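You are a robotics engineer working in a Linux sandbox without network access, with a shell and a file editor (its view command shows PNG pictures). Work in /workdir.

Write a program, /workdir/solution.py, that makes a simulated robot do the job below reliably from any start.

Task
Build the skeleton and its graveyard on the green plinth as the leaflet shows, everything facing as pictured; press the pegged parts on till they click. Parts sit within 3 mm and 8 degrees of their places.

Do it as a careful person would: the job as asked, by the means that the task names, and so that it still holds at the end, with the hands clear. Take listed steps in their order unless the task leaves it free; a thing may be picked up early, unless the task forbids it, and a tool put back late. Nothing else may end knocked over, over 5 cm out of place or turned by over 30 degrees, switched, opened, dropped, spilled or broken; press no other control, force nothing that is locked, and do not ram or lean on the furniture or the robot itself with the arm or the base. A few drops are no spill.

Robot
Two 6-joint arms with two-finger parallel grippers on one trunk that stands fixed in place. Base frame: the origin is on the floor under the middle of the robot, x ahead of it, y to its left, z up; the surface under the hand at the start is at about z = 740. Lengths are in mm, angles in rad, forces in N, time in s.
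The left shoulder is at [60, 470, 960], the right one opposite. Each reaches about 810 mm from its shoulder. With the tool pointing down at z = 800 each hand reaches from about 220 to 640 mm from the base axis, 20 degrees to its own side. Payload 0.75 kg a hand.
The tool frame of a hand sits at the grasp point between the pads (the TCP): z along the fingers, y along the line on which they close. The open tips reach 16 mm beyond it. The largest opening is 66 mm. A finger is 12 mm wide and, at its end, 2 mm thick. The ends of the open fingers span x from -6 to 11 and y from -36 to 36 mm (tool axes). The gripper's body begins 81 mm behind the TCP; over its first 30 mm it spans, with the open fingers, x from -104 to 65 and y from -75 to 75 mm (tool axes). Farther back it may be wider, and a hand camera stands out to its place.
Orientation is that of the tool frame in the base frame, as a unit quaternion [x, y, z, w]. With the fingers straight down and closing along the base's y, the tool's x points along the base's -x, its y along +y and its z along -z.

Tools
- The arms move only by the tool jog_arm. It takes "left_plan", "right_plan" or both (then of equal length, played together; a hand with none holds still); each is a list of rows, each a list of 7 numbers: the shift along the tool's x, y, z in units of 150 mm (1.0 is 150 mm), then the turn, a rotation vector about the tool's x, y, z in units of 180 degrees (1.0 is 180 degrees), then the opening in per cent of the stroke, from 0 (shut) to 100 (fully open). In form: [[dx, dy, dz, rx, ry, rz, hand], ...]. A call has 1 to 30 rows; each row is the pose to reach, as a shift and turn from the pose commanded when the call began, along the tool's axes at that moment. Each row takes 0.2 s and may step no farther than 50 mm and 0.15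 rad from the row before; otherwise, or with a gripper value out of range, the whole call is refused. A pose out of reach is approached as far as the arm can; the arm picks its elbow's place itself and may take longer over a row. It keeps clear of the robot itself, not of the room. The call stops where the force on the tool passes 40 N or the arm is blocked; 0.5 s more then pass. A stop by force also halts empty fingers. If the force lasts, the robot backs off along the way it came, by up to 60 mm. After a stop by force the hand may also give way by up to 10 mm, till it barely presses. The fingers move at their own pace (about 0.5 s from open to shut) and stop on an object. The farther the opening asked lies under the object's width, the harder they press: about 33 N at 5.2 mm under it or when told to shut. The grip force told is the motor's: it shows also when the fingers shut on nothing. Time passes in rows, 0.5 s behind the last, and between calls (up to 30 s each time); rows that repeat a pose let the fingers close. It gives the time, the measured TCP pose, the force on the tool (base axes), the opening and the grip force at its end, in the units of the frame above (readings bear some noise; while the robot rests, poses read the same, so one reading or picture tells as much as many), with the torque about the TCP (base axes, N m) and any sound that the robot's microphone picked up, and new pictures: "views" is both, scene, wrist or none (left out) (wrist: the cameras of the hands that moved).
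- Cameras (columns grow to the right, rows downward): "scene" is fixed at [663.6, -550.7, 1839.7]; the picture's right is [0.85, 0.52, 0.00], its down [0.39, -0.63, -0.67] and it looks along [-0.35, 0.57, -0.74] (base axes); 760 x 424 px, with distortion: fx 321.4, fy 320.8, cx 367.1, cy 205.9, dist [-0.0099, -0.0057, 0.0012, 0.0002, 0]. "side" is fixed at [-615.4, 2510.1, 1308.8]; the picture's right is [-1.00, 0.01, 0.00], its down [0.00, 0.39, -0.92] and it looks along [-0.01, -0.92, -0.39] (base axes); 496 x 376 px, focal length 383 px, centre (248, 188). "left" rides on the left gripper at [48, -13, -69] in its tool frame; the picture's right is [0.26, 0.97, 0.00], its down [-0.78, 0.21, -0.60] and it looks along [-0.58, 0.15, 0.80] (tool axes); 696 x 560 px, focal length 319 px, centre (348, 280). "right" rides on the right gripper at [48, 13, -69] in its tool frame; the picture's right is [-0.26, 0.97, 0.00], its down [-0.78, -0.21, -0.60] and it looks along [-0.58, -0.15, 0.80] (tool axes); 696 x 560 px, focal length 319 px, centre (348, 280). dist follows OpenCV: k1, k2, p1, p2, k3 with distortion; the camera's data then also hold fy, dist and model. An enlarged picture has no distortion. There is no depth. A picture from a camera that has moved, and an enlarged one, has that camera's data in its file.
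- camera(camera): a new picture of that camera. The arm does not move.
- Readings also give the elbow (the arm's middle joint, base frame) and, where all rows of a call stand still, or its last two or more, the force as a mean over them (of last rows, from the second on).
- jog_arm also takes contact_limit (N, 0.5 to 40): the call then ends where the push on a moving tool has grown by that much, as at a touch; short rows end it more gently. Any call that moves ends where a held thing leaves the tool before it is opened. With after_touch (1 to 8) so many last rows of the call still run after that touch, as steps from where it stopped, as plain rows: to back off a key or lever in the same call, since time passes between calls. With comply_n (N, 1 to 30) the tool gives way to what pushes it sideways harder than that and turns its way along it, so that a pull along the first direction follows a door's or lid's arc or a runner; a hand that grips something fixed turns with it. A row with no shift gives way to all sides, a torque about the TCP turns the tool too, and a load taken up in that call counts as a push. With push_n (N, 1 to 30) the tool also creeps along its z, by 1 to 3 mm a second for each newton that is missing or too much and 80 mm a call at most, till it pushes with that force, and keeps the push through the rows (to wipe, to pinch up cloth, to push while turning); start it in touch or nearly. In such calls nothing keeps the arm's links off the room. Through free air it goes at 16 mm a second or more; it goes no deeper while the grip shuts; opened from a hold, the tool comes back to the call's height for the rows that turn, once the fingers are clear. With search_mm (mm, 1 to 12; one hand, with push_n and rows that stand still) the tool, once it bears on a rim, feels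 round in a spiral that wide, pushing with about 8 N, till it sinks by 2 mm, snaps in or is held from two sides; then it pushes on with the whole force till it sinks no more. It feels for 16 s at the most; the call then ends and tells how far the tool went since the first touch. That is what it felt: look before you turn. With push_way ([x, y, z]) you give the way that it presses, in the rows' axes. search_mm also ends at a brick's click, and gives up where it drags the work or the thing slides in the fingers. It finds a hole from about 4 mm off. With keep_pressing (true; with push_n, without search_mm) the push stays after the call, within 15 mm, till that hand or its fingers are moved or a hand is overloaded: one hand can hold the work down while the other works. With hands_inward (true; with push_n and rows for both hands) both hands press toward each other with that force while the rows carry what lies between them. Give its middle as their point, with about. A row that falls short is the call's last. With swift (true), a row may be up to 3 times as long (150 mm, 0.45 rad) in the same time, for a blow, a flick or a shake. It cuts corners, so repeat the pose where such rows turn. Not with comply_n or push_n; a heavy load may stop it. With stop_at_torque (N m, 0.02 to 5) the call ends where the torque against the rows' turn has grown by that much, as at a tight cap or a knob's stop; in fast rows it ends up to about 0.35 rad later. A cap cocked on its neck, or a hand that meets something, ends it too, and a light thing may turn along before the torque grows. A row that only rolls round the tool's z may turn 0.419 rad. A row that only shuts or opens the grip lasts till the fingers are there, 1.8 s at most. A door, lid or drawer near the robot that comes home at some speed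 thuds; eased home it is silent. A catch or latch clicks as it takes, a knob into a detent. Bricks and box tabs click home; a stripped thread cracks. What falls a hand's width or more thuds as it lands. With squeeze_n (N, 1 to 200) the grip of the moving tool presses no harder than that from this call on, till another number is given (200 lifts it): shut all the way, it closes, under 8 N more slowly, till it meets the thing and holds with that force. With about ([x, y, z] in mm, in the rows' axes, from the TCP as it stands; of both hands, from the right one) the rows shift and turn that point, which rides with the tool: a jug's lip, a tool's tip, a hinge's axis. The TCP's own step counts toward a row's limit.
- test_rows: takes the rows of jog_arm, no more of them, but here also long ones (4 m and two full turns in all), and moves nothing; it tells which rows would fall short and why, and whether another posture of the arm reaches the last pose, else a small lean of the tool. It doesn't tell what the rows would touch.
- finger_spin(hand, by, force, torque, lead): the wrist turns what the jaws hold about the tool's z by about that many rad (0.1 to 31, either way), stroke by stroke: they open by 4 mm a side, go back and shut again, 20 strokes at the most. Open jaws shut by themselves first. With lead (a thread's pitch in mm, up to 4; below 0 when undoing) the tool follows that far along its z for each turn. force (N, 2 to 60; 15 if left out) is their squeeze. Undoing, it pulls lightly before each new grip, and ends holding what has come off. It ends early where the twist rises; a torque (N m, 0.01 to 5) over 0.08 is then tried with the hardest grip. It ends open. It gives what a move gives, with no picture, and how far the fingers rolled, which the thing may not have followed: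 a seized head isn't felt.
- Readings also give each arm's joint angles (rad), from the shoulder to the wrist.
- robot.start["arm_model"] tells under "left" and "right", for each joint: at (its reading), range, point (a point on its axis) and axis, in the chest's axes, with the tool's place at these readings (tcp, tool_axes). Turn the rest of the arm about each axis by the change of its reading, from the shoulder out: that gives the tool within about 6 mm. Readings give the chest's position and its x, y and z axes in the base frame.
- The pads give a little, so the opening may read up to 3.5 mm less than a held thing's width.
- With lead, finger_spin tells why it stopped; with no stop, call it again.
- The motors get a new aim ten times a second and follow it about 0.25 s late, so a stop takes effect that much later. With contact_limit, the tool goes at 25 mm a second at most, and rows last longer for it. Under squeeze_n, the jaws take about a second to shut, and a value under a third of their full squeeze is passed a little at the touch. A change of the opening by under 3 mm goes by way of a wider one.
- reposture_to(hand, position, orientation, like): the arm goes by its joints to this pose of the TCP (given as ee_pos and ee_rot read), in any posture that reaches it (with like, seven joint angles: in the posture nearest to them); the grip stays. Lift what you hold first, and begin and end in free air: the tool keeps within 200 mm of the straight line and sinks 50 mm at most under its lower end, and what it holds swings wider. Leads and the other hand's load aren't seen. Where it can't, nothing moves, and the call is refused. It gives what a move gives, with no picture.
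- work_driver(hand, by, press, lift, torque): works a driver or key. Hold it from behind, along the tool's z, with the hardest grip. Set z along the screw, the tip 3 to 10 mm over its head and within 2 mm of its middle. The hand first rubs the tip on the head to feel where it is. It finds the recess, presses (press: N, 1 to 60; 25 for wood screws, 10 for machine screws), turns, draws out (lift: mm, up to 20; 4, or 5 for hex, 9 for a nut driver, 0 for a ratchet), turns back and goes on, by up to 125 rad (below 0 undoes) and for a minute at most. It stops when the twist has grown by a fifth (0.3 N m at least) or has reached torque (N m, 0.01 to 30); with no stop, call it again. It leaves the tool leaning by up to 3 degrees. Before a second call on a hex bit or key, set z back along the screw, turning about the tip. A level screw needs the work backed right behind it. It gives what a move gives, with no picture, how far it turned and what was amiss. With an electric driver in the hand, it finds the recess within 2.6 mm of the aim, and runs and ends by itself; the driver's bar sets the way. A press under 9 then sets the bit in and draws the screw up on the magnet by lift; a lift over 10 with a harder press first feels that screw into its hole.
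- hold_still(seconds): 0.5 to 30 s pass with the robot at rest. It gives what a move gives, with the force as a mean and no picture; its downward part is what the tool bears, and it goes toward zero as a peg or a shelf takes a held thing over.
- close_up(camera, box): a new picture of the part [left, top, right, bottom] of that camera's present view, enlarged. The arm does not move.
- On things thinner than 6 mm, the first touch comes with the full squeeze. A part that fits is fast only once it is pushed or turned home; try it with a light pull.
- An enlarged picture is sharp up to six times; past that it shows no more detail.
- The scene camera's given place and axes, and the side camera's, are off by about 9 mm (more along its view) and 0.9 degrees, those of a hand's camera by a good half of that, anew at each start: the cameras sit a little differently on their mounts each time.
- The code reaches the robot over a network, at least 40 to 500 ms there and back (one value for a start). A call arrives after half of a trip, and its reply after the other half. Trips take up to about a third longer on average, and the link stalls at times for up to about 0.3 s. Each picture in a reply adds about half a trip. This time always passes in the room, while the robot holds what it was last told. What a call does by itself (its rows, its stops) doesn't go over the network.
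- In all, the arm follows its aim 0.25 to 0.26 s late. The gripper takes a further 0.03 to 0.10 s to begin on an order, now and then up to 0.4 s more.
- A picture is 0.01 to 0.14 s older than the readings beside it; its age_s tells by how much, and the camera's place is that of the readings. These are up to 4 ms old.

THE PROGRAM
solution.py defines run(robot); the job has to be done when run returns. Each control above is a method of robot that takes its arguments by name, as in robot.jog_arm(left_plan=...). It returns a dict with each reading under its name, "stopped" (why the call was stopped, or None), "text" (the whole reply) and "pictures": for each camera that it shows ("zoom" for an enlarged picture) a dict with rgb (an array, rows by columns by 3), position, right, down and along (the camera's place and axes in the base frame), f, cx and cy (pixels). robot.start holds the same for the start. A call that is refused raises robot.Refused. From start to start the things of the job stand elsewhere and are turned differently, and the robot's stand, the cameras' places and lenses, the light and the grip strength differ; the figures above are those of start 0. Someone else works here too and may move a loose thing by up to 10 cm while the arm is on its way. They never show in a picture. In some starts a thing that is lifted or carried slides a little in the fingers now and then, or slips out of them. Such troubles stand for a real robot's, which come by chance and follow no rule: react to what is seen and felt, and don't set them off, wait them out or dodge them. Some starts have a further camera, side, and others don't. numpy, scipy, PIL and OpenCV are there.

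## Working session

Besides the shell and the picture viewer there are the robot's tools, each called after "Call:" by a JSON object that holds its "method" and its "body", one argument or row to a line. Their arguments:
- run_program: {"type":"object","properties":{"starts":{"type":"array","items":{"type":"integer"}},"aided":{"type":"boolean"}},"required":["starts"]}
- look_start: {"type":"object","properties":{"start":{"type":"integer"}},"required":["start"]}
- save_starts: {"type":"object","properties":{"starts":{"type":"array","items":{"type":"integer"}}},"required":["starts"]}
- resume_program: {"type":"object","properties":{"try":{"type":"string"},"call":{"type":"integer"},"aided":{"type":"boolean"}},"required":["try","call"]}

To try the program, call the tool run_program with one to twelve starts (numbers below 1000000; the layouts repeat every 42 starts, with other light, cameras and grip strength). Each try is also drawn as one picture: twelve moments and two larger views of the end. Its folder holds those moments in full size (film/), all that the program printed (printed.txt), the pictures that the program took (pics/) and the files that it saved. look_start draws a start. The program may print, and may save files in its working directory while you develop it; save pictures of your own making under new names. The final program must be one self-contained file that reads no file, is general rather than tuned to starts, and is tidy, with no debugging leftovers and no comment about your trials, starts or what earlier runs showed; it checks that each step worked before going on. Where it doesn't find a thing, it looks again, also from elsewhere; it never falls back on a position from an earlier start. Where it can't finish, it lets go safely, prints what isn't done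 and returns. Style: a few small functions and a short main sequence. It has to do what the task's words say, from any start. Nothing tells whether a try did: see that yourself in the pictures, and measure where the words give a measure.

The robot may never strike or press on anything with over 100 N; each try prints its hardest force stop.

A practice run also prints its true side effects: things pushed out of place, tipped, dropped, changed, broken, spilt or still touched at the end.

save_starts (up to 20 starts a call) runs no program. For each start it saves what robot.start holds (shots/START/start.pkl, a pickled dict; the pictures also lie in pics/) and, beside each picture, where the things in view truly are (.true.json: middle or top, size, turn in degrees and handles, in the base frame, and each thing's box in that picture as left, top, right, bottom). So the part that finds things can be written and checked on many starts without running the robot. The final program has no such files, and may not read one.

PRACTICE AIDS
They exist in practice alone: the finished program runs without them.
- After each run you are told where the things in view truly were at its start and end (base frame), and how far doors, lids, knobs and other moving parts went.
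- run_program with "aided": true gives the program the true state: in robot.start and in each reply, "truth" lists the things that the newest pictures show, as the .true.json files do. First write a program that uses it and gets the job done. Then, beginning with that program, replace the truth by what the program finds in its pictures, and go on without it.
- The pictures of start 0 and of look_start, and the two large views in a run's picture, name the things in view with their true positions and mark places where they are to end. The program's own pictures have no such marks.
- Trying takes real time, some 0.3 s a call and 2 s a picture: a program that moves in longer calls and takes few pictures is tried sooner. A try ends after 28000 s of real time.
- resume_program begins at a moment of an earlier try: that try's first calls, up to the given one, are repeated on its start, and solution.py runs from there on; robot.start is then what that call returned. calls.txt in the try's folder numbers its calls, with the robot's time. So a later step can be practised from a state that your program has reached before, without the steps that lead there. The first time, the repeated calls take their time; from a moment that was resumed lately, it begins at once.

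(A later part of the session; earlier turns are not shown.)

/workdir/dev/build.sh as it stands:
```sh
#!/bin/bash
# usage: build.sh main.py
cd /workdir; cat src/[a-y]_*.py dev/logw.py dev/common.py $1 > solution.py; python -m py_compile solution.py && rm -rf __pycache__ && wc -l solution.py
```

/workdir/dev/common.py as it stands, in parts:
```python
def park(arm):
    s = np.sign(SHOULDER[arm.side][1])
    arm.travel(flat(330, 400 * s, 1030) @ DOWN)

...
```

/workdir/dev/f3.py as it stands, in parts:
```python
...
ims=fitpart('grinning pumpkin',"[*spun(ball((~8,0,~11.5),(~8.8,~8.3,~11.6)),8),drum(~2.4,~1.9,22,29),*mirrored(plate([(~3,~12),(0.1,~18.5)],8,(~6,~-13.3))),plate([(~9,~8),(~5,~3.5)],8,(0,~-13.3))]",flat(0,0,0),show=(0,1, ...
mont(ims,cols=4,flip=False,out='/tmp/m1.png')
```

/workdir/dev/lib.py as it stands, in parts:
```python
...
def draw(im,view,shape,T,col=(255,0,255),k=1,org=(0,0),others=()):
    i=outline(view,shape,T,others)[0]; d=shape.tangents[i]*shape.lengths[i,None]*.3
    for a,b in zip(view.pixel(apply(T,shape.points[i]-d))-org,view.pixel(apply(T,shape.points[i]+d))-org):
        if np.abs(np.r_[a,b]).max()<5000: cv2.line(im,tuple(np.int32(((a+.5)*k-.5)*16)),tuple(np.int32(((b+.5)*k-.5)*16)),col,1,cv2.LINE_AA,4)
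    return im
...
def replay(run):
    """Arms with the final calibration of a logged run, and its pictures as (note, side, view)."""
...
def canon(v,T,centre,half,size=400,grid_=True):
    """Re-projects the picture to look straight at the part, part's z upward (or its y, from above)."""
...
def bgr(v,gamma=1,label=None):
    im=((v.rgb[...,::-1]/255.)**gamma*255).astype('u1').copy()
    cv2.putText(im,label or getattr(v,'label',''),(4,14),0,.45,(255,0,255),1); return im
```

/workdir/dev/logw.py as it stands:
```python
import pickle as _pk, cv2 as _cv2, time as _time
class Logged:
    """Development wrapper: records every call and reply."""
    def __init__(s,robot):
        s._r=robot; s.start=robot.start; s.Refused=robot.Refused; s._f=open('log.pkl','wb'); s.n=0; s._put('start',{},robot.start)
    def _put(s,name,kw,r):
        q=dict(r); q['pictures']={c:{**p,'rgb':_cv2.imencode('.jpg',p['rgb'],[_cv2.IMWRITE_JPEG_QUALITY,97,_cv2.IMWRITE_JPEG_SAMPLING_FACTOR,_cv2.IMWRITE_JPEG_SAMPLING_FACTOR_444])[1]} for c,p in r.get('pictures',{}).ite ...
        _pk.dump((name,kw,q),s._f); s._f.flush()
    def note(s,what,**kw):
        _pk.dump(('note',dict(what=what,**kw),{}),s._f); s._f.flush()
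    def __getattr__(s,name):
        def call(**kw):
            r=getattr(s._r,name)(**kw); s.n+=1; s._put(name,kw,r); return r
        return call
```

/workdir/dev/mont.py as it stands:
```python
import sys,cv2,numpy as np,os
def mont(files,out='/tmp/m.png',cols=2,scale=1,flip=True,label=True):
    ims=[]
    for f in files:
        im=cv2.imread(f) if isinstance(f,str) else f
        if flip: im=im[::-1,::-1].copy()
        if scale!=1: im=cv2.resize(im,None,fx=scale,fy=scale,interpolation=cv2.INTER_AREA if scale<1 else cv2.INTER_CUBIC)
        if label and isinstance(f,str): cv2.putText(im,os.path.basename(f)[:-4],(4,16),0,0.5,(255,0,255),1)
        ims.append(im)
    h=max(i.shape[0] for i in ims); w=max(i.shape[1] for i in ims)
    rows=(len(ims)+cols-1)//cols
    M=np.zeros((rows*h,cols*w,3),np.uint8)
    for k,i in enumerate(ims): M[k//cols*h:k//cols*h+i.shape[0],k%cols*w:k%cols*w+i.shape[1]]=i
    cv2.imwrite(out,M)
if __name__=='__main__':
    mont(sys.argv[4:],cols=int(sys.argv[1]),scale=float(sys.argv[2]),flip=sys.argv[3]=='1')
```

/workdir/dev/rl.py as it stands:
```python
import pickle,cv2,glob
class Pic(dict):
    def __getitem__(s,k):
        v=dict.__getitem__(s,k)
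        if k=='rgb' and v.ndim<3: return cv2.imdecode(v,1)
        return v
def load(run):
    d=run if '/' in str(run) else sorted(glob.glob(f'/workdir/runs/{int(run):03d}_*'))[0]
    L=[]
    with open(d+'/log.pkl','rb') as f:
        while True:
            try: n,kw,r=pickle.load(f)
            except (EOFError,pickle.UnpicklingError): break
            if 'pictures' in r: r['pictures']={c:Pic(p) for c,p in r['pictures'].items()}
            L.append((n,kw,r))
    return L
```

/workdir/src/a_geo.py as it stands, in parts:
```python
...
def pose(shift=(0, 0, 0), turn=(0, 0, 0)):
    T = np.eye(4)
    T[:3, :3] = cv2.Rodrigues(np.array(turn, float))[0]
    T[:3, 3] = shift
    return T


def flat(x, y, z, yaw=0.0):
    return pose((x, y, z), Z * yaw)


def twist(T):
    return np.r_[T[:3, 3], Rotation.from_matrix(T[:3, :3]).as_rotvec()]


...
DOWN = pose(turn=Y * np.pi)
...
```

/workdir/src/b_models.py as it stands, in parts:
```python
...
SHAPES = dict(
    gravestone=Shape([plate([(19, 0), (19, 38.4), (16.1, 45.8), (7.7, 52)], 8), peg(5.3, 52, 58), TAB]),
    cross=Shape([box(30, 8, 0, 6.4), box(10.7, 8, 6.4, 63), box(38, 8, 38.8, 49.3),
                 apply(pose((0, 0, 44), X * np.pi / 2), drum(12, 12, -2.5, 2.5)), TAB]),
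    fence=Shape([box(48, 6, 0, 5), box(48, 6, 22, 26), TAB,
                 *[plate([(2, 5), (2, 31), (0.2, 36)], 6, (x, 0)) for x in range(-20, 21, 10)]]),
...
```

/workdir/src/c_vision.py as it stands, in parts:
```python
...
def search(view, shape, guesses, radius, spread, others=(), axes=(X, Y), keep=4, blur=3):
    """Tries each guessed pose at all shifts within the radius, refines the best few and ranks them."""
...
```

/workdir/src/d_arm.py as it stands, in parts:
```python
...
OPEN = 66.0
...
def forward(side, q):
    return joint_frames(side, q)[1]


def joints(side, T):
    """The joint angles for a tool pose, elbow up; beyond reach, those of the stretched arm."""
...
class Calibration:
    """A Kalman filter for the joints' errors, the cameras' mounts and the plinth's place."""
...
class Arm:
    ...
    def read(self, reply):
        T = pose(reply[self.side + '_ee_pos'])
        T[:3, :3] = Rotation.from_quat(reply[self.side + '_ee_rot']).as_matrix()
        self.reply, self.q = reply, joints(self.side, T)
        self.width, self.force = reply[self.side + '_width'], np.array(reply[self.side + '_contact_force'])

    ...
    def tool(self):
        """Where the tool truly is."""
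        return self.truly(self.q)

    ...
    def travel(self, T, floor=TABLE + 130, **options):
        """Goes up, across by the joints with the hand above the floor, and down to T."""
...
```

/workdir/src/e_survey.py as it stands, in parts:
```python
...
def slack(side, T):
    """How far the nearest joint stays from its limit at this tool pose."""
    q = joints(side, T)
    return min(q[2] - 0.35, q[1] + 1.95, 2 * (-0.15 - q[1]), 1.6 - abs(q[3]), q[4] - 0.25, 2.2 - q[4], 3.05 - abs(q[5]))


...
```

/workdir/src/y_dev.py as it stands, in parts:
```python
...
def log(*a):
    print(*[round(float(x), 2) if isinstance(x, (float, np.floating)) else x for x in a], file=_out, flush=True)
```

```bash
cd /workdir/dev; python - <<'E'
from lib import *
Lg=load(14)
def P(r,s):
    T=pose(r[s+'_ee_pos']); T[:3,:3]=Rotation.from_quat(r[s+'_ee_rot']).as_matrix(); return T
C={s:P(Lg[0][2],s) for s in('left','right')}; shown=0; on=False
for i,(n,kw,r) in enumerate(Lg):
    if n=='note' and kw['what']=='pick': print('---',kw['name']); on=kw['name'] in('raven','hat')
    if n=='jog_arm':
        s='left' if 'left_plan' in kw else 'right'
        row=np.array(kw[s+'_plan'][-1]); C[s]=C[s]@pose(row[:3]*150,row[3:6]*np.pi)
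        extra=[l for l in r['text'].split('\n') if not l.startswith(('left_','right_','clock','chest','left joints','right joints'))]
        if (on and s=='right' and shown<34) or (extra and shown<36): print(i,s,len(kw[s+'_plan']),'cmd',C[s][:3,3],'read-cmd',P(r,s)[:3,3]-C[s][:3,3],np.degrees(twist(inv(C[s])@P(r,s))[3:]),[e[:300] for e in extra]); shown+=1
        if r['stopped']: C[s]=P(r,s)
E
```

```text
--- cross
--- fence
--- candle
--- hat
193 right 18 cmd [ 237.58 -284.33  812.86] read-cmd [-0.08  0.93 -0.16] [-0.15  0.09  0.07] []
195 right 8 cmd [ 219.13 -284.49  771.33] read-cmd [1.17 1.79 0.47] [-0.14  0.12 -0.22] []
197 right 7 cmd [ 212.56 -284.94  757.29] read-cmd [1.44 1.44 0.21] [-0.38 -0.2  -0.21] []
198 right 4 cmd [ 212.56 -284.94  757.29] read-cmd [1.84 1.44 0.31] [-0.29 -0.32 -0.08] []
199 right 11 cmd [ 212.84 -284.65  782.42] read-cmd [1.36 1.25 1.18] [-0.39 -0.17  0.15] []
202 right 24 cmd [399.81  -8.27 930.76] read-cmd [ 0.79 -0.03 -3.16] [0.61 0.15 0.  ] []
207 right 13 cmd [399.45  -7.94 934.58] read-cmd [ 1.55  0.94 -4.78] [ 0.42  0.35 -0.08] []
210 right 13 cmd [398.87  -8.55 936.85] read-cmd [-0.07 -0.55 -6.45] [-0.11  1.03  0.03] []
213 right 20 cmd [399.4   -8.02 937.93] read-cmd [ 1.8   2.02 -0.13] [0.01 0.21 0.21] []
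216 right 24 cmd [403.57 -21.41 933.38] read-cmd [-1.17 -0.69 -5.68] [-0.31  1.05  0.19] []
224 right 29 cmd [ 212.9  -282.02  784.47] read-cmd [1.3  0.92 0.13] [-0.4  -0.01  0.02] []
225 right 7 cmd [ 213.26 -283.81  770.16] read-cmd [1.74 1.81 0.84] [-0.31  0.07 -0.54] []
226 right 4 cmd [ 212.74 -284.74  769.24] read-cmd [1.66 2.54 0.16] [-0.4  -0.2  -0.11] []
227 right 4 cmd [ 212.68 -285.19  769.35] read-cmd [1.92 2.89 0.15] [-0.32 -0.06 -0.28] []
228 right 4 cmd [ 212.54 -285.6   769.42] read-cmd [2.06 3.4  0.88] [-0.33 -0.2  -0.33] []
229 right 4 cmd [ 212.4  -286.05  769.17] read-cmd [0.5  2.05 0.03] [-0.21 -0.13 -0.47] []
230 right 12 cmd [ 213.06 -285.95  757.36] read-cmd [2.94 3.85 0.54] [-0.67 -0.37 -0.06] []
231 right 3 cmd [ 213.06 -285.95  757.36] read-cmd [2.84 3.35 0.54] [-0.51 -0.37 -0.27] []
232 right 10 cmd [ 232.38 -286.61  802.78] read-cmd [1.92 3.71 0.62] [-0.44 -0.57 -0.42] []
233 right 18 cmd [ 335.97 -396.51 1030.41] read-cmd [-0.87  0.61 -0.01] [-0.8   0.15 -0.21] []
--- gravestone
--- raven
283 right 25 cmd [ 232.94 -172.71  812.77] read-cmd [ 1.36  0.51 -1.77] [ 0.39 -0.1  -0.11] []
285 right 8 cmd [ 226.64 -190.53  773.81] read-cmd [1.76 2.13 1.39] [ 0.36 -0.13  0.04] []
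286 right 4 cmd [ 226.25 -192.26  771.71] read-cmd [1.65 2.76 1.59] [ 0.68 -0.31 -0.19] ["right hand out of reach, approached as far as the arm can: row 1 (row 1: the arm would meet the robot's body; short by 5.0 mm and 0.017 rad)"]
287 right 4 cmd [ 225.93 -192.69  771.24] read-cmd [1.97 2.19 1.96] [ 0.57 -0.32  0.03] ["right hand out of reach, approached as far as the arm can: row 1 (row 1: the arm would meet the robot's body; short by 7.0 mm and 0.017 rad)"]
289 right 7 cmd [ 223.99 -199.2   756.32] read-cmd [ 3.91  8.5  16.78] [ 0.78 -0.2  -0.17] ["right hand out of reach, approached as far as the arm can: row 1 (row 1: the arm would meet the robot's body; short by 12.0 mm and 0.017 rad)"]
290 right 4 cmd [ 220.94 -206.77  747.04] read-cmd [ 6.96 15.97 26.06] [ 1.21 -1.07 -0.23] ["right hand out of reach, approached as far as the arm can: row 1 (row 1: the arm would meet the robot's body; short by 20.0 mm and 0.035 rad)"]
291 right 4 cmd [ 219.07 -211.12  741.86] read-cmd [ 8.83 20.22 31.14] [ 1.47 -1.56 -0.3 ] ["right hand out of reach, approached as far as the arm can: row 1 (row 1: the arm would meet the robot's body; short by 15.0 mm and 0.035 rad)"]
292 right 4 cmd [ 217.16 -215.48  736.81] read-cmd [10.74 24.48 36.09] [ 1.71 -2.06 -0.3 ] ["right hand out of reach, approached as far as the arm can: row 1 (row 1: the arm would meet the robot's body; short by 14.0 mm and 0.035 rad)"]
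293 right 4 cmd [ 215.21 -219.81  731.88] read-cmd [12.79 28.61 41.02] [ 1.97 -2.53 -0.35] ["right hand out of reach, approached as far as the arm can: row 1 (row 1: the arm would meet the robot's body; short by 14.0 mm and 0.035 rad)"]
294 right 4 cmd [ 215.21 -219.81  731.88] read-cmd [13.09 28.01 41.02] [ 2.1  -2.29 -0.48] []
295 right 11 cmd [ 217.99 -215.74  765.09] read-cmd [11.91 24.74 38.11] [ 1.88 -1.94 -0.37] []
298 right 28 cmd [404.66 -11.38 875.55] read-cmd [-5.76 19.08 40.75] [ 0.48 -0.77 -6.09] ['right hand out of reach, approached as far as the arm can: row 23 (row 23: the arm is stretched; short by 6.0 mm and 0.052 rad)']
303 right 16 cmd [411.   -14.65 881.35] read-cmd [-10.9   22.95  27.55] [ 2.09  0.44 36.91] ['right hand out of reach, approached as far as the arm can: row 1 (row 1: the arm is stretched; short by 10.0 mm and 0.052 rad)']
306 right 27 cmd [418.35 -16.44 889.95] read-cmd [-18.55  24.74  24.85] [ 2.6   2.46 89.57] ['right hand out of reach, approached as far as the arm can: row 2 (row 2: the arm is stretched; short by 5.0 mm and 0.14 rad)']
309 right 30 cmd [418.98 -18.58 893.89] read-cmd [-12.08  24.68  18.51] [  3.01   2.26 152.36] ['right hand out of reach, approached as far as the arm can: row 8 (row 8: the arm is stretched; short by 3.0 mm and 0.07 rad)']
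313 right 30 cmd [397.06  -6.21 880.69] read-cmd [6.14 1.61 6.31] [ 12.59 -28.26 153.04] ['right hand out of reach, approached as far as the arm can: row 18 (row 18: joint 6 at its end (1 is at the shoulder); short by 2.0 mm and 0.157 rad)']
--- pumpkin
--- ribcage
--- skull
--- arm
--- leg
--- backbone
--- pelvis
```

```bash
cd /workdir/dev; rm -f /tmp/m.png /tmp/m1.png; python - <<'E'
from lib import *
Lg,cal,arms,V=replay(14)
ims=[];own=[]
for v in V:
    n=v.note
    if n and n['what']=='held' and n['name'] in('cross','fence','candle','hat'):
        sh=SHAPES[n['name']]; mid=(sh.corners.min(0)+sh.corners.max(0))/2
        ims.append(bgr(canon(v,n['T'],mid,np.ptp(sh.corners,axis=0).max()/2+10,310),.7))
    if n and n['what']=='own' and n['name'] in('cross','fence','candle','hat','gravestone'):
        own.append(draw(bgr(v,.8,' '),v,SHAPES[n['name']],v.tool@n['H']))
mont(ims,cols=5,flip=False); mont(own[1::2],cols=3,out='/tmp/m1.png',scale=.75)
E
```

```text
(no output)
```

View /tmp/m.png

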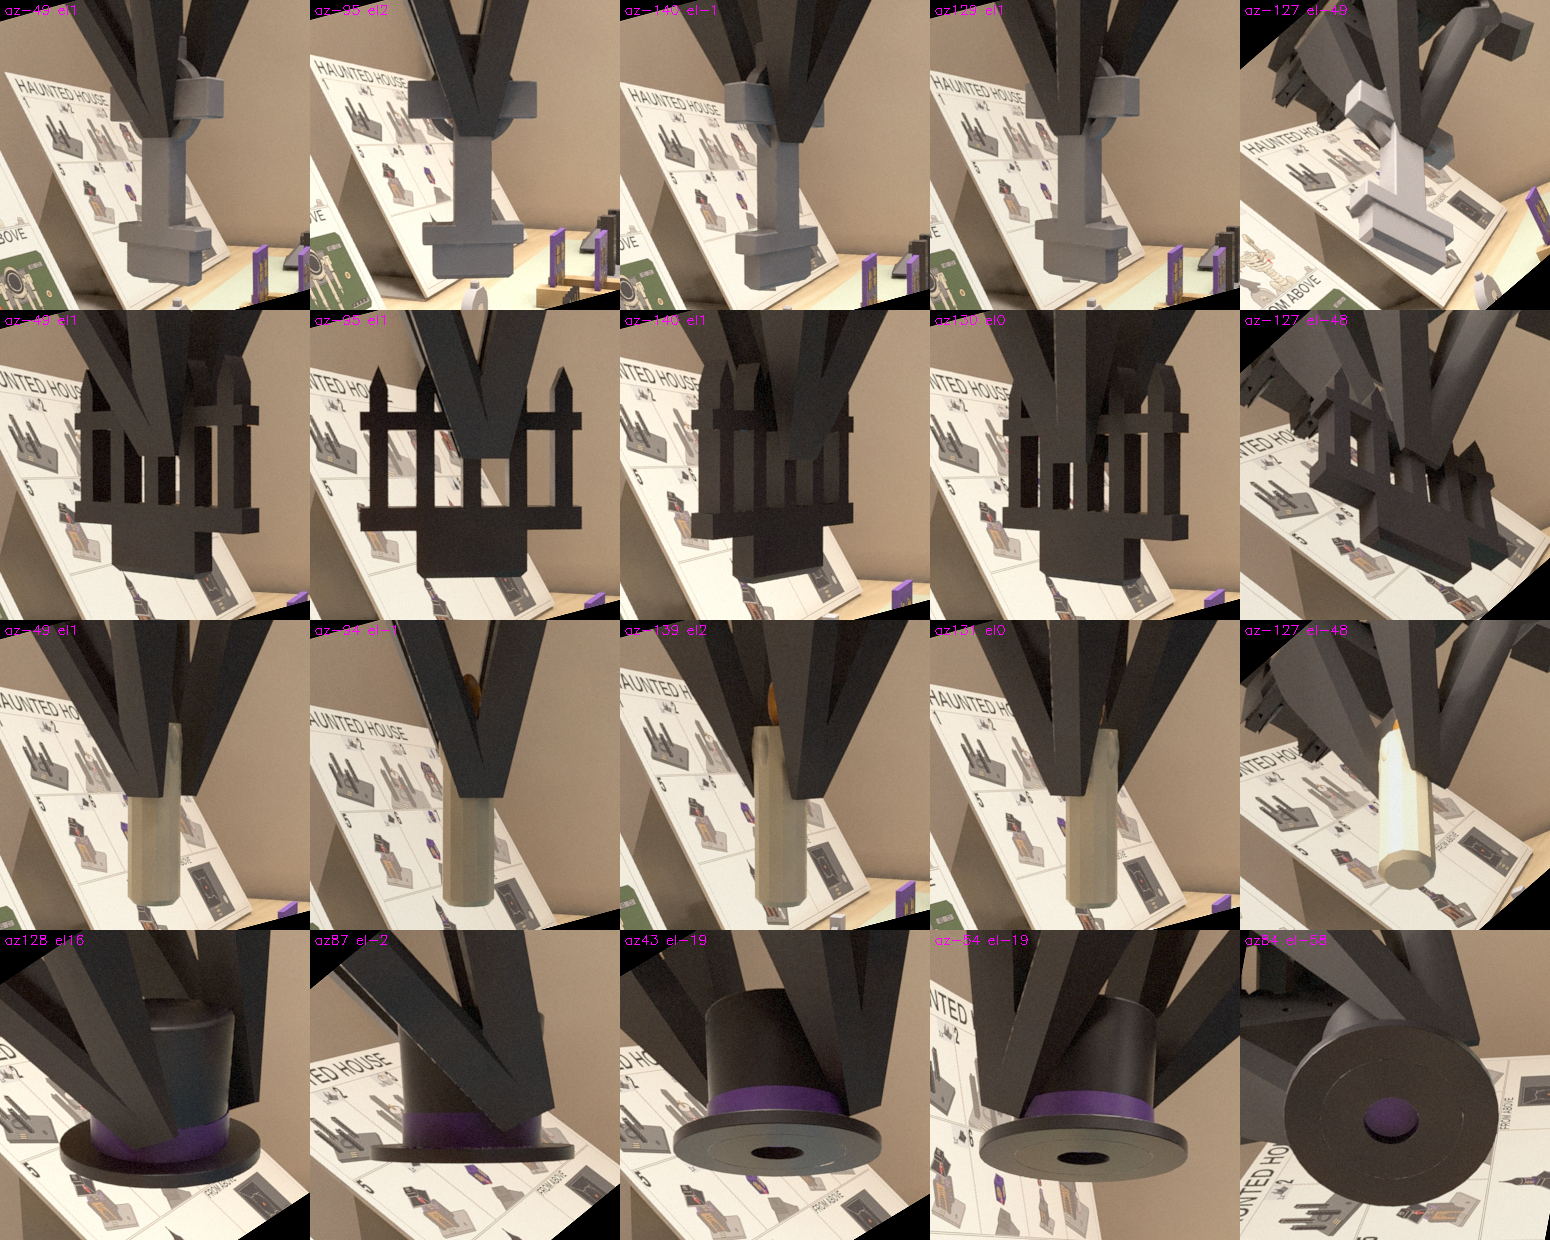

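View /tmp/m1.png

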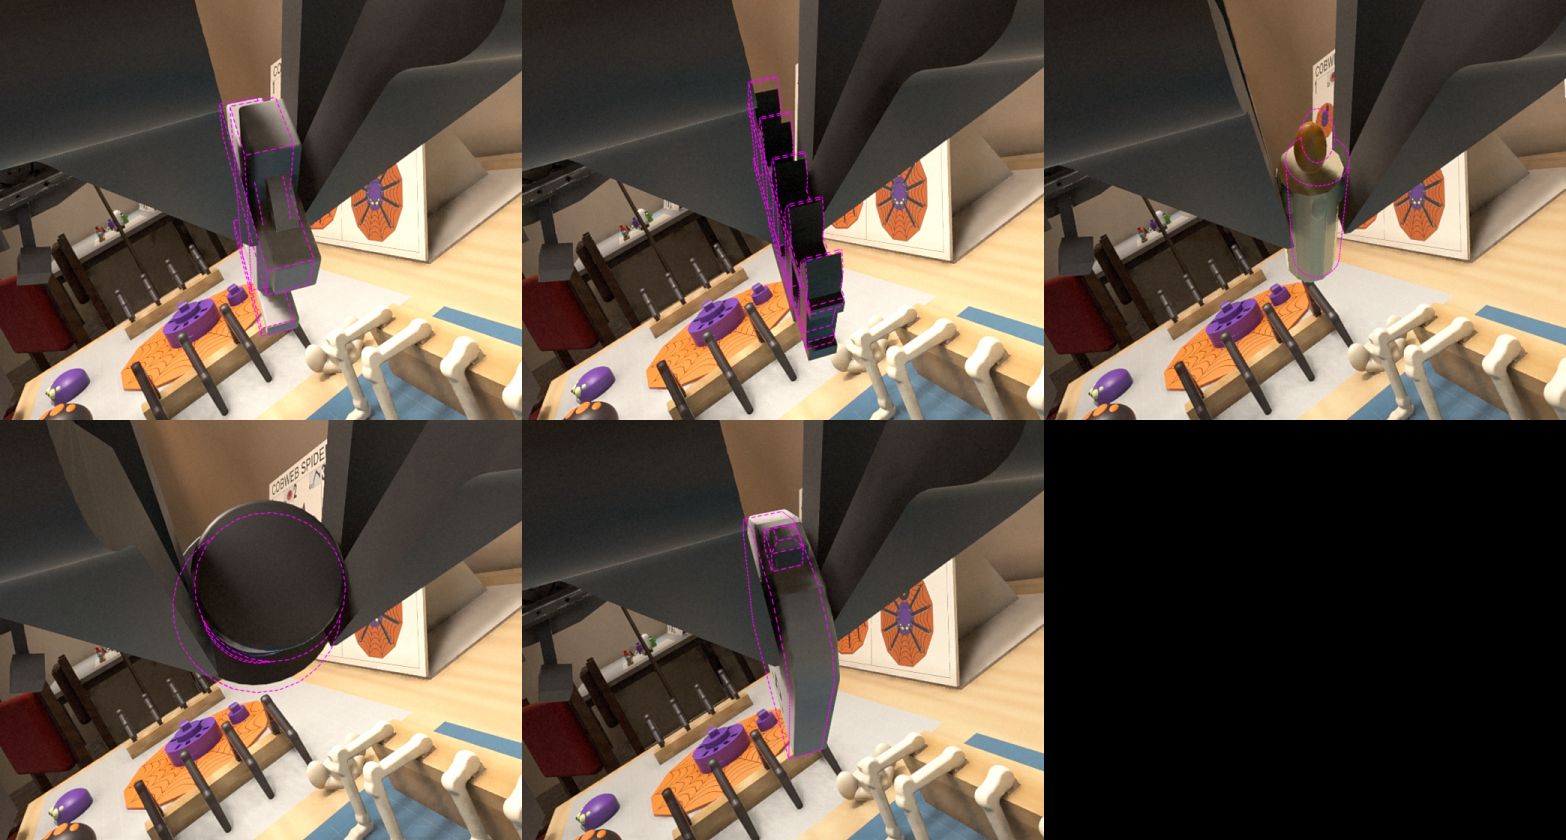

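```bash
cd /workdir; cat > dev/m4.py <<'E'
import re
def run(robot):
    robot = Logged(robot)
    cal = Calibration(); L, R = (Arm(robot, side, cal) for side in ('left', 'right'))
    park(L)
    R.travel(flat(360, -150, 900) @ DOWN)
    rng = np.random.default_rng(0); out = []
    back = inv(forward('right', R.command))
    for k in range(260):
        tilt = 0 if k < 60 else rng.uniform(0, 45)
        z = rng.choice([752, 760, 775, 800, 830, 860, 890])
        y = rng.uniform(-420, -60)
        R.opening = rng.choice([20, 66])
        a = rng.uniform(0, 6.28)
        T = pose((340, y, z), np.array([np.cos(a), np.sin(a), 0]) * rad(tilt)) @ pose(turn=Z * rng.uniform(-2.2, 3.14)) @ DOWN
        if slack('right', T) < 0.05 or slack('right', pose(-X * 150) @ T) < 0.0: continue
        xs = np.r_[340, 310, np.arange(290, 290 - 28 * 6, -6)]
        rows = [[*(twist(back @ pose(X * (x - 340)) @ T) / np.repeat([150, np.pi], 3)).tolist(), 100 * R.opening / OPEN] for x in xs]
        try: r = robot.test_rows(right_plan=rows)
        except robot.Refused as e: log(e); continue
        m = re.search(r'\(row (\d+): ([^;]*); short by ([\d.]+)', r['text'])
        if k < 3: log(r)
        if m: out.append((pose(X * (xs[int(m[1]) - 1] - 340)) @ T, m[2], float(m[3]), R.opening))
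        else: out.append((pose(X * (xs[-1] - 340)) @ T, 'free', 0, R.opening))
    robot.note('probe', out=out)
    R.opening = OPEN
    for k in range(3):
        T = forward('right', R.q)
        want = pose([3. * k, 0, 0]) @ T
        r = robot.reposture_to(hand='right', position=want[:3, 3].tolist(), orientation=Rotation.from_matrix(want[:3, :3]).as_quat().tolist())
        R.read(r); R.command = joints('right', want)
        log('reposture', np.degrees(R.q - R.command), r['clock'], [l for l in r['text'].split('\n') if not l.startswith(('left', 'right', 'chest'))])
        for P in (flat(450, -350, 950), flat(300, -100, 850), flat(360, -150, 900)):
            R.bias[:] = 0; R.travel(P @ DOWN); log('   ', np.degrees(R.q - R.command))
E
dev/build.sh dev/m4.py
```

```text
794 solution.py
```

Call:
{"method": "run_program", "body": {
  "starts": [0]
}}

```text
start 0: the program ran to its end; ended at 153 s after 234 calls; force stops 0; side effects: none; picture: runs/015_start0/film.png
truly, at the start (base frame, mm): graveyard plinth middle [421.0, -101.0, 771.0], turned -135.0 degrees; gravestone middle [486.0, -260.0, 776.0], turned -90.0 degrees; grave cross middle [486.0, -336.0, 779.0], turned -90.0 degrees; picket fence middle [431.0, -260.0, 766.0], turned -90.0 degrees; picket fence middle [431.0, -336.0, 766.0], turned -90.0 degrees; toy candle middle [388.0, -298.0, 770.0], turned -90.0 degrees; leg bone middle [464.0, 169.0, 767.0], turned 180.0 degrees; arm bone middle [465.0, 93.0, 768.0], turned 180.0 degrees; leg bone middle [464.0, 131.0, 767.0], turned 180.0 degrees; arm bone middle [465.0, 55.0, 768.0], turned 180.0 degrees; grinning pumpkin middle [220.0, -148.0, 755.0], turned 99.0 degrees; raven middle [233.0, -206.0, 757.0], turned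 78.0 degrees; pelvis middle [472.0, 232.0, 753.0], turned 179.0 degrees; backbone middle [335.0, 226.0, 758.0], turned -136.0 degrees; ribcage middle [212.0, 63.0, 765.0], turned -77.0 degrees; grinning skull middle [354.0, 86.0, 773.0], turned -74.0 degrees
truly, at the end (base frame, mm): graveyard plinth middle [421.0, -101.0, 771.0], turned -135.0 degrees; gravestone middle [486.0, -260.0, 776.0], turned -90.0 degrees; grave cross middle [486.0, -336.0, 779.0], turned -90.0 degrees; picket fence middle [431.0, -260.0, 766.0], turned -90.0 degrees; picket fence middle [431.0, -336.0, 766.0], turned -90.0 degrees; toy candle middle [388.0, -298.0, 770.0], turned -90.0 degrees; leg bone middle [464.0, 169.0, 767.0], turned 180.0 degrees; arm bone middle [465.0, 93.0, 768.0], turned 180.0 degrees; leg bone middle [464.0, 131.0, 767.0], turned 180.0 degrees; arm bone middle [465.0, 55.0, 768.0], turned 180.0 degrees; grinning pumpkin middle [220.0, -148.0, 755.0], turned 99.0 degrees; raven middle [233.0, -206.0, 757.0], turned 78.0 degrees; pelvis middle [472.0, 232.0, 753.0], turned 179.0 degrees; backbone middle [335.0, 226.0, 758.0], turned -136.0 degrees; ribcage middle [212.0, 63.0, 765.0], turned -77.0 degrees; grinning skull middle [354.0, 86.0, 773.0], turned -74.0 degrees
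```

```bash
cd /workdir; cut -c1-600 runs/015_start0/out.txt
```

```text
{'stopped': None, 'text': 'right hand would fall short: row 25, 26, 27, 28, 29, 30 (row 25: joint 6 at its end (1 is at the shoulder); short by 5.0 mm and 0.0 rad; another posture of the arm reaches the last pose)', 'right hand would fall short': 'row 25, 26, 27, 28, 29, 30 (row 25: joint 6 at its end (1 is at the shoulder); short by 5.0 mm and 0.0 rad; another posture of the arm reaches the last pose)', 'pictures': {}}
{'stopped': None, 'text': "right hand would fall short: row 13, 14, 15, 16, 17, 18, 19, 20, 21, 22, 23, 24, 25, 26, 27, 28, 29, 30 (row 13: the arm would meet the robot's body; short by 6.0 mm and 0.0 rad; no clear posture reaches the last pose from here)", 'right hand would fall short': "row 13, 14, 15, 16, 17, 18, 19, 20, 21, 22, 23, 24, 25, 26, 27, 28, 29, 30 (row 13: the arm would meet the robot's body; short by 6.0 mm and 0.0 rad; no clear posture reaches the last pose from here)", 'pictures': {}}
reposture [-0.18  0.13  0.44  0.09 -0.49 -0.1 ] 113.6 ['clock: 113.6']
    [ 0.12  1.07  0.41 -0.04 -0.03 -0.1 ]
    [ 0.03  1.14  0.49 -0.13 -0.2  -0.02]
    [ 0.06  1.2   0.41  0.04 -0.31 -0.3 ]
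reposture [ 0.3   0.46  0.58 -0.05  0.01  0.32] 126.6 ['clock: 126.6']
    [ 0.26  1.2   0.46 -0.03 -0.21  0.27]
    [ 0.04  1.08  0.74  0.07 -0.01  0.23]
    [ 0.08  1.04  0.41 -0.22 -0.23  0.29]
reposture [ 0.36  0.4   0.98  0.05 -0.08  0.34] 140.2 ['clock: 140.2']
    [ 0.18  1.11  0.46 -0.03 -0.11  0.31]
    [ 0.03  1.02  0.4   0.06 -0.03  0.23]
    [ 0.18  1.28  0.35 -0.03 -0.25  0.31]
```

```bash
cd /workdir; ls; wc -l src/*.py dev/*.py; cat src/a_geo.py
```

```text
dev
pics
runs
shots
solution.py
src
start0
  167 src/a_geo.py
   36 src/b_models.py
  143 src/c_vision.py
  224 src/d_arm.py
  127 src/e_survey.py
    8 src/y_dev.py
   43 dev/base.py
   31 dev/bundle.py
   41 dev/common.py
    7 dev/f1.py
    8 dev/f2.py
    9 dev/f3.py
   45 dev/fitm.py
   51 dev/lib.py
   14 dev/logw.py
   44 dev/m1.py
   48 dev/m2.py
   61 dev/m3.py
   34 dev/m4.py
   16 dev/mont.py
    7 dev/parts.py
   16 dev/rect.py
   16 dev/rl.py
   12 dev/show.py
   15 dev/t1.py
   16 dev/t10.py
   28 dev/t2.py
   30 dev/t3.py
   36 dev/t4.py
   21 dev/t5.py
   19 dev/t6.py
   42 dev/t7.py
   12 dev/t8.py
   13 dev/t9.py
  110 dev/vis.py
 1550 total
from copy import copy

import cv2
import numpy as np
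from numpy import radians as rad
from numpy.linalg import inv, norm
from scipy.spatial import ConvexHull
from scipy.spatial.transform import Rotation

TABLE = 740.0
X, Y, Z = np.eye(3)


# ---------------------------------------------------------------- poses (4 x 4 matrices)

def pose(shift=(0, 0, 0), turn=(0, 0, 0)):
    T = np.eye(4)
    T[:3, :3] = cv2.Rodrigues(np.array(turn, float))[0]
    T[:3, 3] = shift
    return T


def flat(x, y, z, yaw=0.0):
    return pose((x, y, z), Z * yaw)


def twist(T):
    return np.r_[T[:3, 3], Rotation.from_matrix(T[:3, :3]).as_rotvec()]


def apply(T, points):
    return np.asarray(points) @ T[:3, :3].T + T[:3, 3]


def unit(v):
    return v / norm(v, axis=-1, keepdims=True)


def heading(T):
    return np.arctan2(T[1, 0] - T[0, 1], T[0, 0] + T[1, 1])


def raised(T, height):
    return pose(Z * height) @ T


DOWN = pose(turn=Y * np.pi)


# ---------------------------------------------------------------- shapes made of convex solids

def box(x, y, z0, z1, at=(0, 0)):
    corners = ((-1, -1), (1, -1), (1, 1), (-1, 1))
    return np.array([[at[0] + i * x / 2, at[1] + j * y / 2, z] for z in (z0, z1) for i, j in corners], float)


def ring(r, z, at=(0, 0), n=24):
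    a = np.arange(n) * 2 * np.pi / n
    return np.c_[np.c_[np.cos(a), np.sin(a)] * r + at, np.full(n, z)]


def drum(r0, r1, z0, z1, at=(0, 0), n=24):
    return np.r_[ring(r0, z0, at, n), ring(r1, z1, at, n)]


def disc(radii, z, edge):
    """A round or oval disc with a rounded edge."""
    return np.concatenate([ring(np.array(radii) - edge * (1 - np.cos(a)), z + edge * np.sin(a), n=28)
                           for a in rad([-80, -40, 0, 40, 80])])


def peg(width, z0, z1, at=(0, 0), bevel=1.3):
    return np.r_[box(width, width, z0, z1 - bevel, at), box(width - 2 * bevel, width - 2 * bevel, z1, z1, at)]


def block(x, y, z0, z1, at=(0, 0), r=2.0):
    """A box with rounded upright edges."""
    return np.concatenate([drum(r, r, z0, z1, corner[:2], 12) for corner in rim(x - 2 * r, y - 2 * r, 0, at)])


def ball(centre, radii, lean=0.0):
    n = int(np.clip(40 * np.max(radii) ** 0.7, 40, 320))
    k = np.arange(n) + 0.5
    z = 1 - 2 * k / n
    s = np.sqrt(1 - z * z)
    sphere = np.c_[s * np.cos(2.39996 * k), s * np.sin(2.39996 * k), z] * (1 + 2 / n)
    return apply(pose(centre, Y * rad(lean)), sphere * radii)


def rod(a, b, r, r1=None):
    return np.r_[ball(a, r), ball(b, r1 or r)]


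def bone(*joints):
    """A piece of a flat-sided bone round the circles (x, z, radius)."""
    return np.concatenate([ball((x, 0, z), r) for x, z, r in joints]).clip([-99, -4, -99], [99, 4, 99])


def plate(half, thickness, at=(0, 0)):
    """A flat solid from the right half of its outline in x and z."""
    return np.array([[at[0] + s * x, at[1] + t * thickness / 2, z] for x, z in half for s in (-1, 1) for t in (-1, 1)])


def spun(solid, count):
    return [apply(pose(turn=Z * 2 * np.pi * k / count), solid) for k in range(count)]


def mirrored(*solids):
    return [V * [s, 1, 1] for V in solids for s in (1, -1)]


def rim(x, y, z, at=(0, 0)):
    return box(x, y, z, z, at)[:4]


class Shape:
    """Convex solids, and the rims of holes in their tops, with points sampled along all edges."""

    def __init__(self, solids, rims=(), step=1.5):
        self.solids, self.planes, edges = solids, [], []
        self.corners = np.concatenate([*solids, *rims])
        first = 0
        for k, V in enumerate(solids):
            hull = ConvexHull(V)
            faces = hull.equations
            self.planes.append(faces[np.unique(faces.round(5), axis=0, return_index=True)[1]])
            for f, (ends, beside) in enumerate(zip(hull.simplices + first, hull.neighbors)):
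                edges += [[ends[i - 1], ends[i - 2], k, *faces[f, :3], *faces[g, :3]] for i, g in enumerate(beside)
                          if g > f and faces[f, :3] @ faces[g, :3] < 0.99999]
            first += len(V)
        for loop in rims:
            edges += [[first + i, first + (i + 1) % len(loop), -1, *Z, *Z] for i in range(len(loop))]
            first += len(loop)
        edges = np.array(edges)
        start, end = self.corners[edges[:, :2].astype(int).T]
        length = norm(end - start, axis=1)
        count = np.ceil(length / step).astype(int)
        i = np.repeat(np.arange(len(count)), count)
        along = np.concatenate([(np.arange(n) + 0.5) / n for n in count])[:, None]
        self.idx, self.t = edges[i, :2].astype(int), along  # DEV
        self.points, self.tangents = start[i] + along * (end - start)[i], unit(end - start)[i]
        self.lengths, self.owner, self.sides = (length / count)[i], edges[i, 2], edges[i, 3:].reshape(-1, 2, 3)
        self.sharp = (self.sides.prod(1).sum(1) < 0.72) | (self.owner < 0)
        self.bounds = [((V.min(0) + V.max(0)) / 2, norm(np.ptp(V, axis=0)) / 2) for V in solids]

    def hides(self, points, eye, margin=-0.05, owner=-1):
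        """Which of the points the shape hides from the eye."""
        hidden, rays = np.zeros(len(points), bool), eye - points
        ways = unit(rays)
        for k, (faces, (centre, radius)) in enumerate(zip(self.planes, self.bounds)):
            to = centre - points
            near = (to * to).sum(1) - (to * ways).sum(1) ** 2 < (radius + margin + 1) ** 2
            i = np.flatnonzero(near & ~hidden & (owner != k))
            rate = rays[i] @ faces[:, :3].T + 1e-9
            t = (margin - points[i] @ faces[:, :3].T - faces[:, 3]) / rate
            hidden[i] = np.where(rate < 0, t, 0).max(1, initial=0) < np.where(rate > 0, t, 1).min(1, initial=1)
        return hidden

    def visible(self, eye):
        """The edge points that show from the eye: outlines and sharp edges."""
        facing = np.einsum('nsk,nk->ns', self.sides, eye - self.points) > 0
        i = np.flatnonzero((facing[:, 0] != facing[:, 1]) | (facing[:, 0] & self.sharp))
        return i[~self.hides(self.points[i], eye, owner=self.owner[i])]

    def distance(self, points):
        """About how far the points lie outside the shape."""
        return np.min([(points @ faces[:, :3].T + faces[:, 3]).max(1) for faces in self.planes], axis=0)
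```

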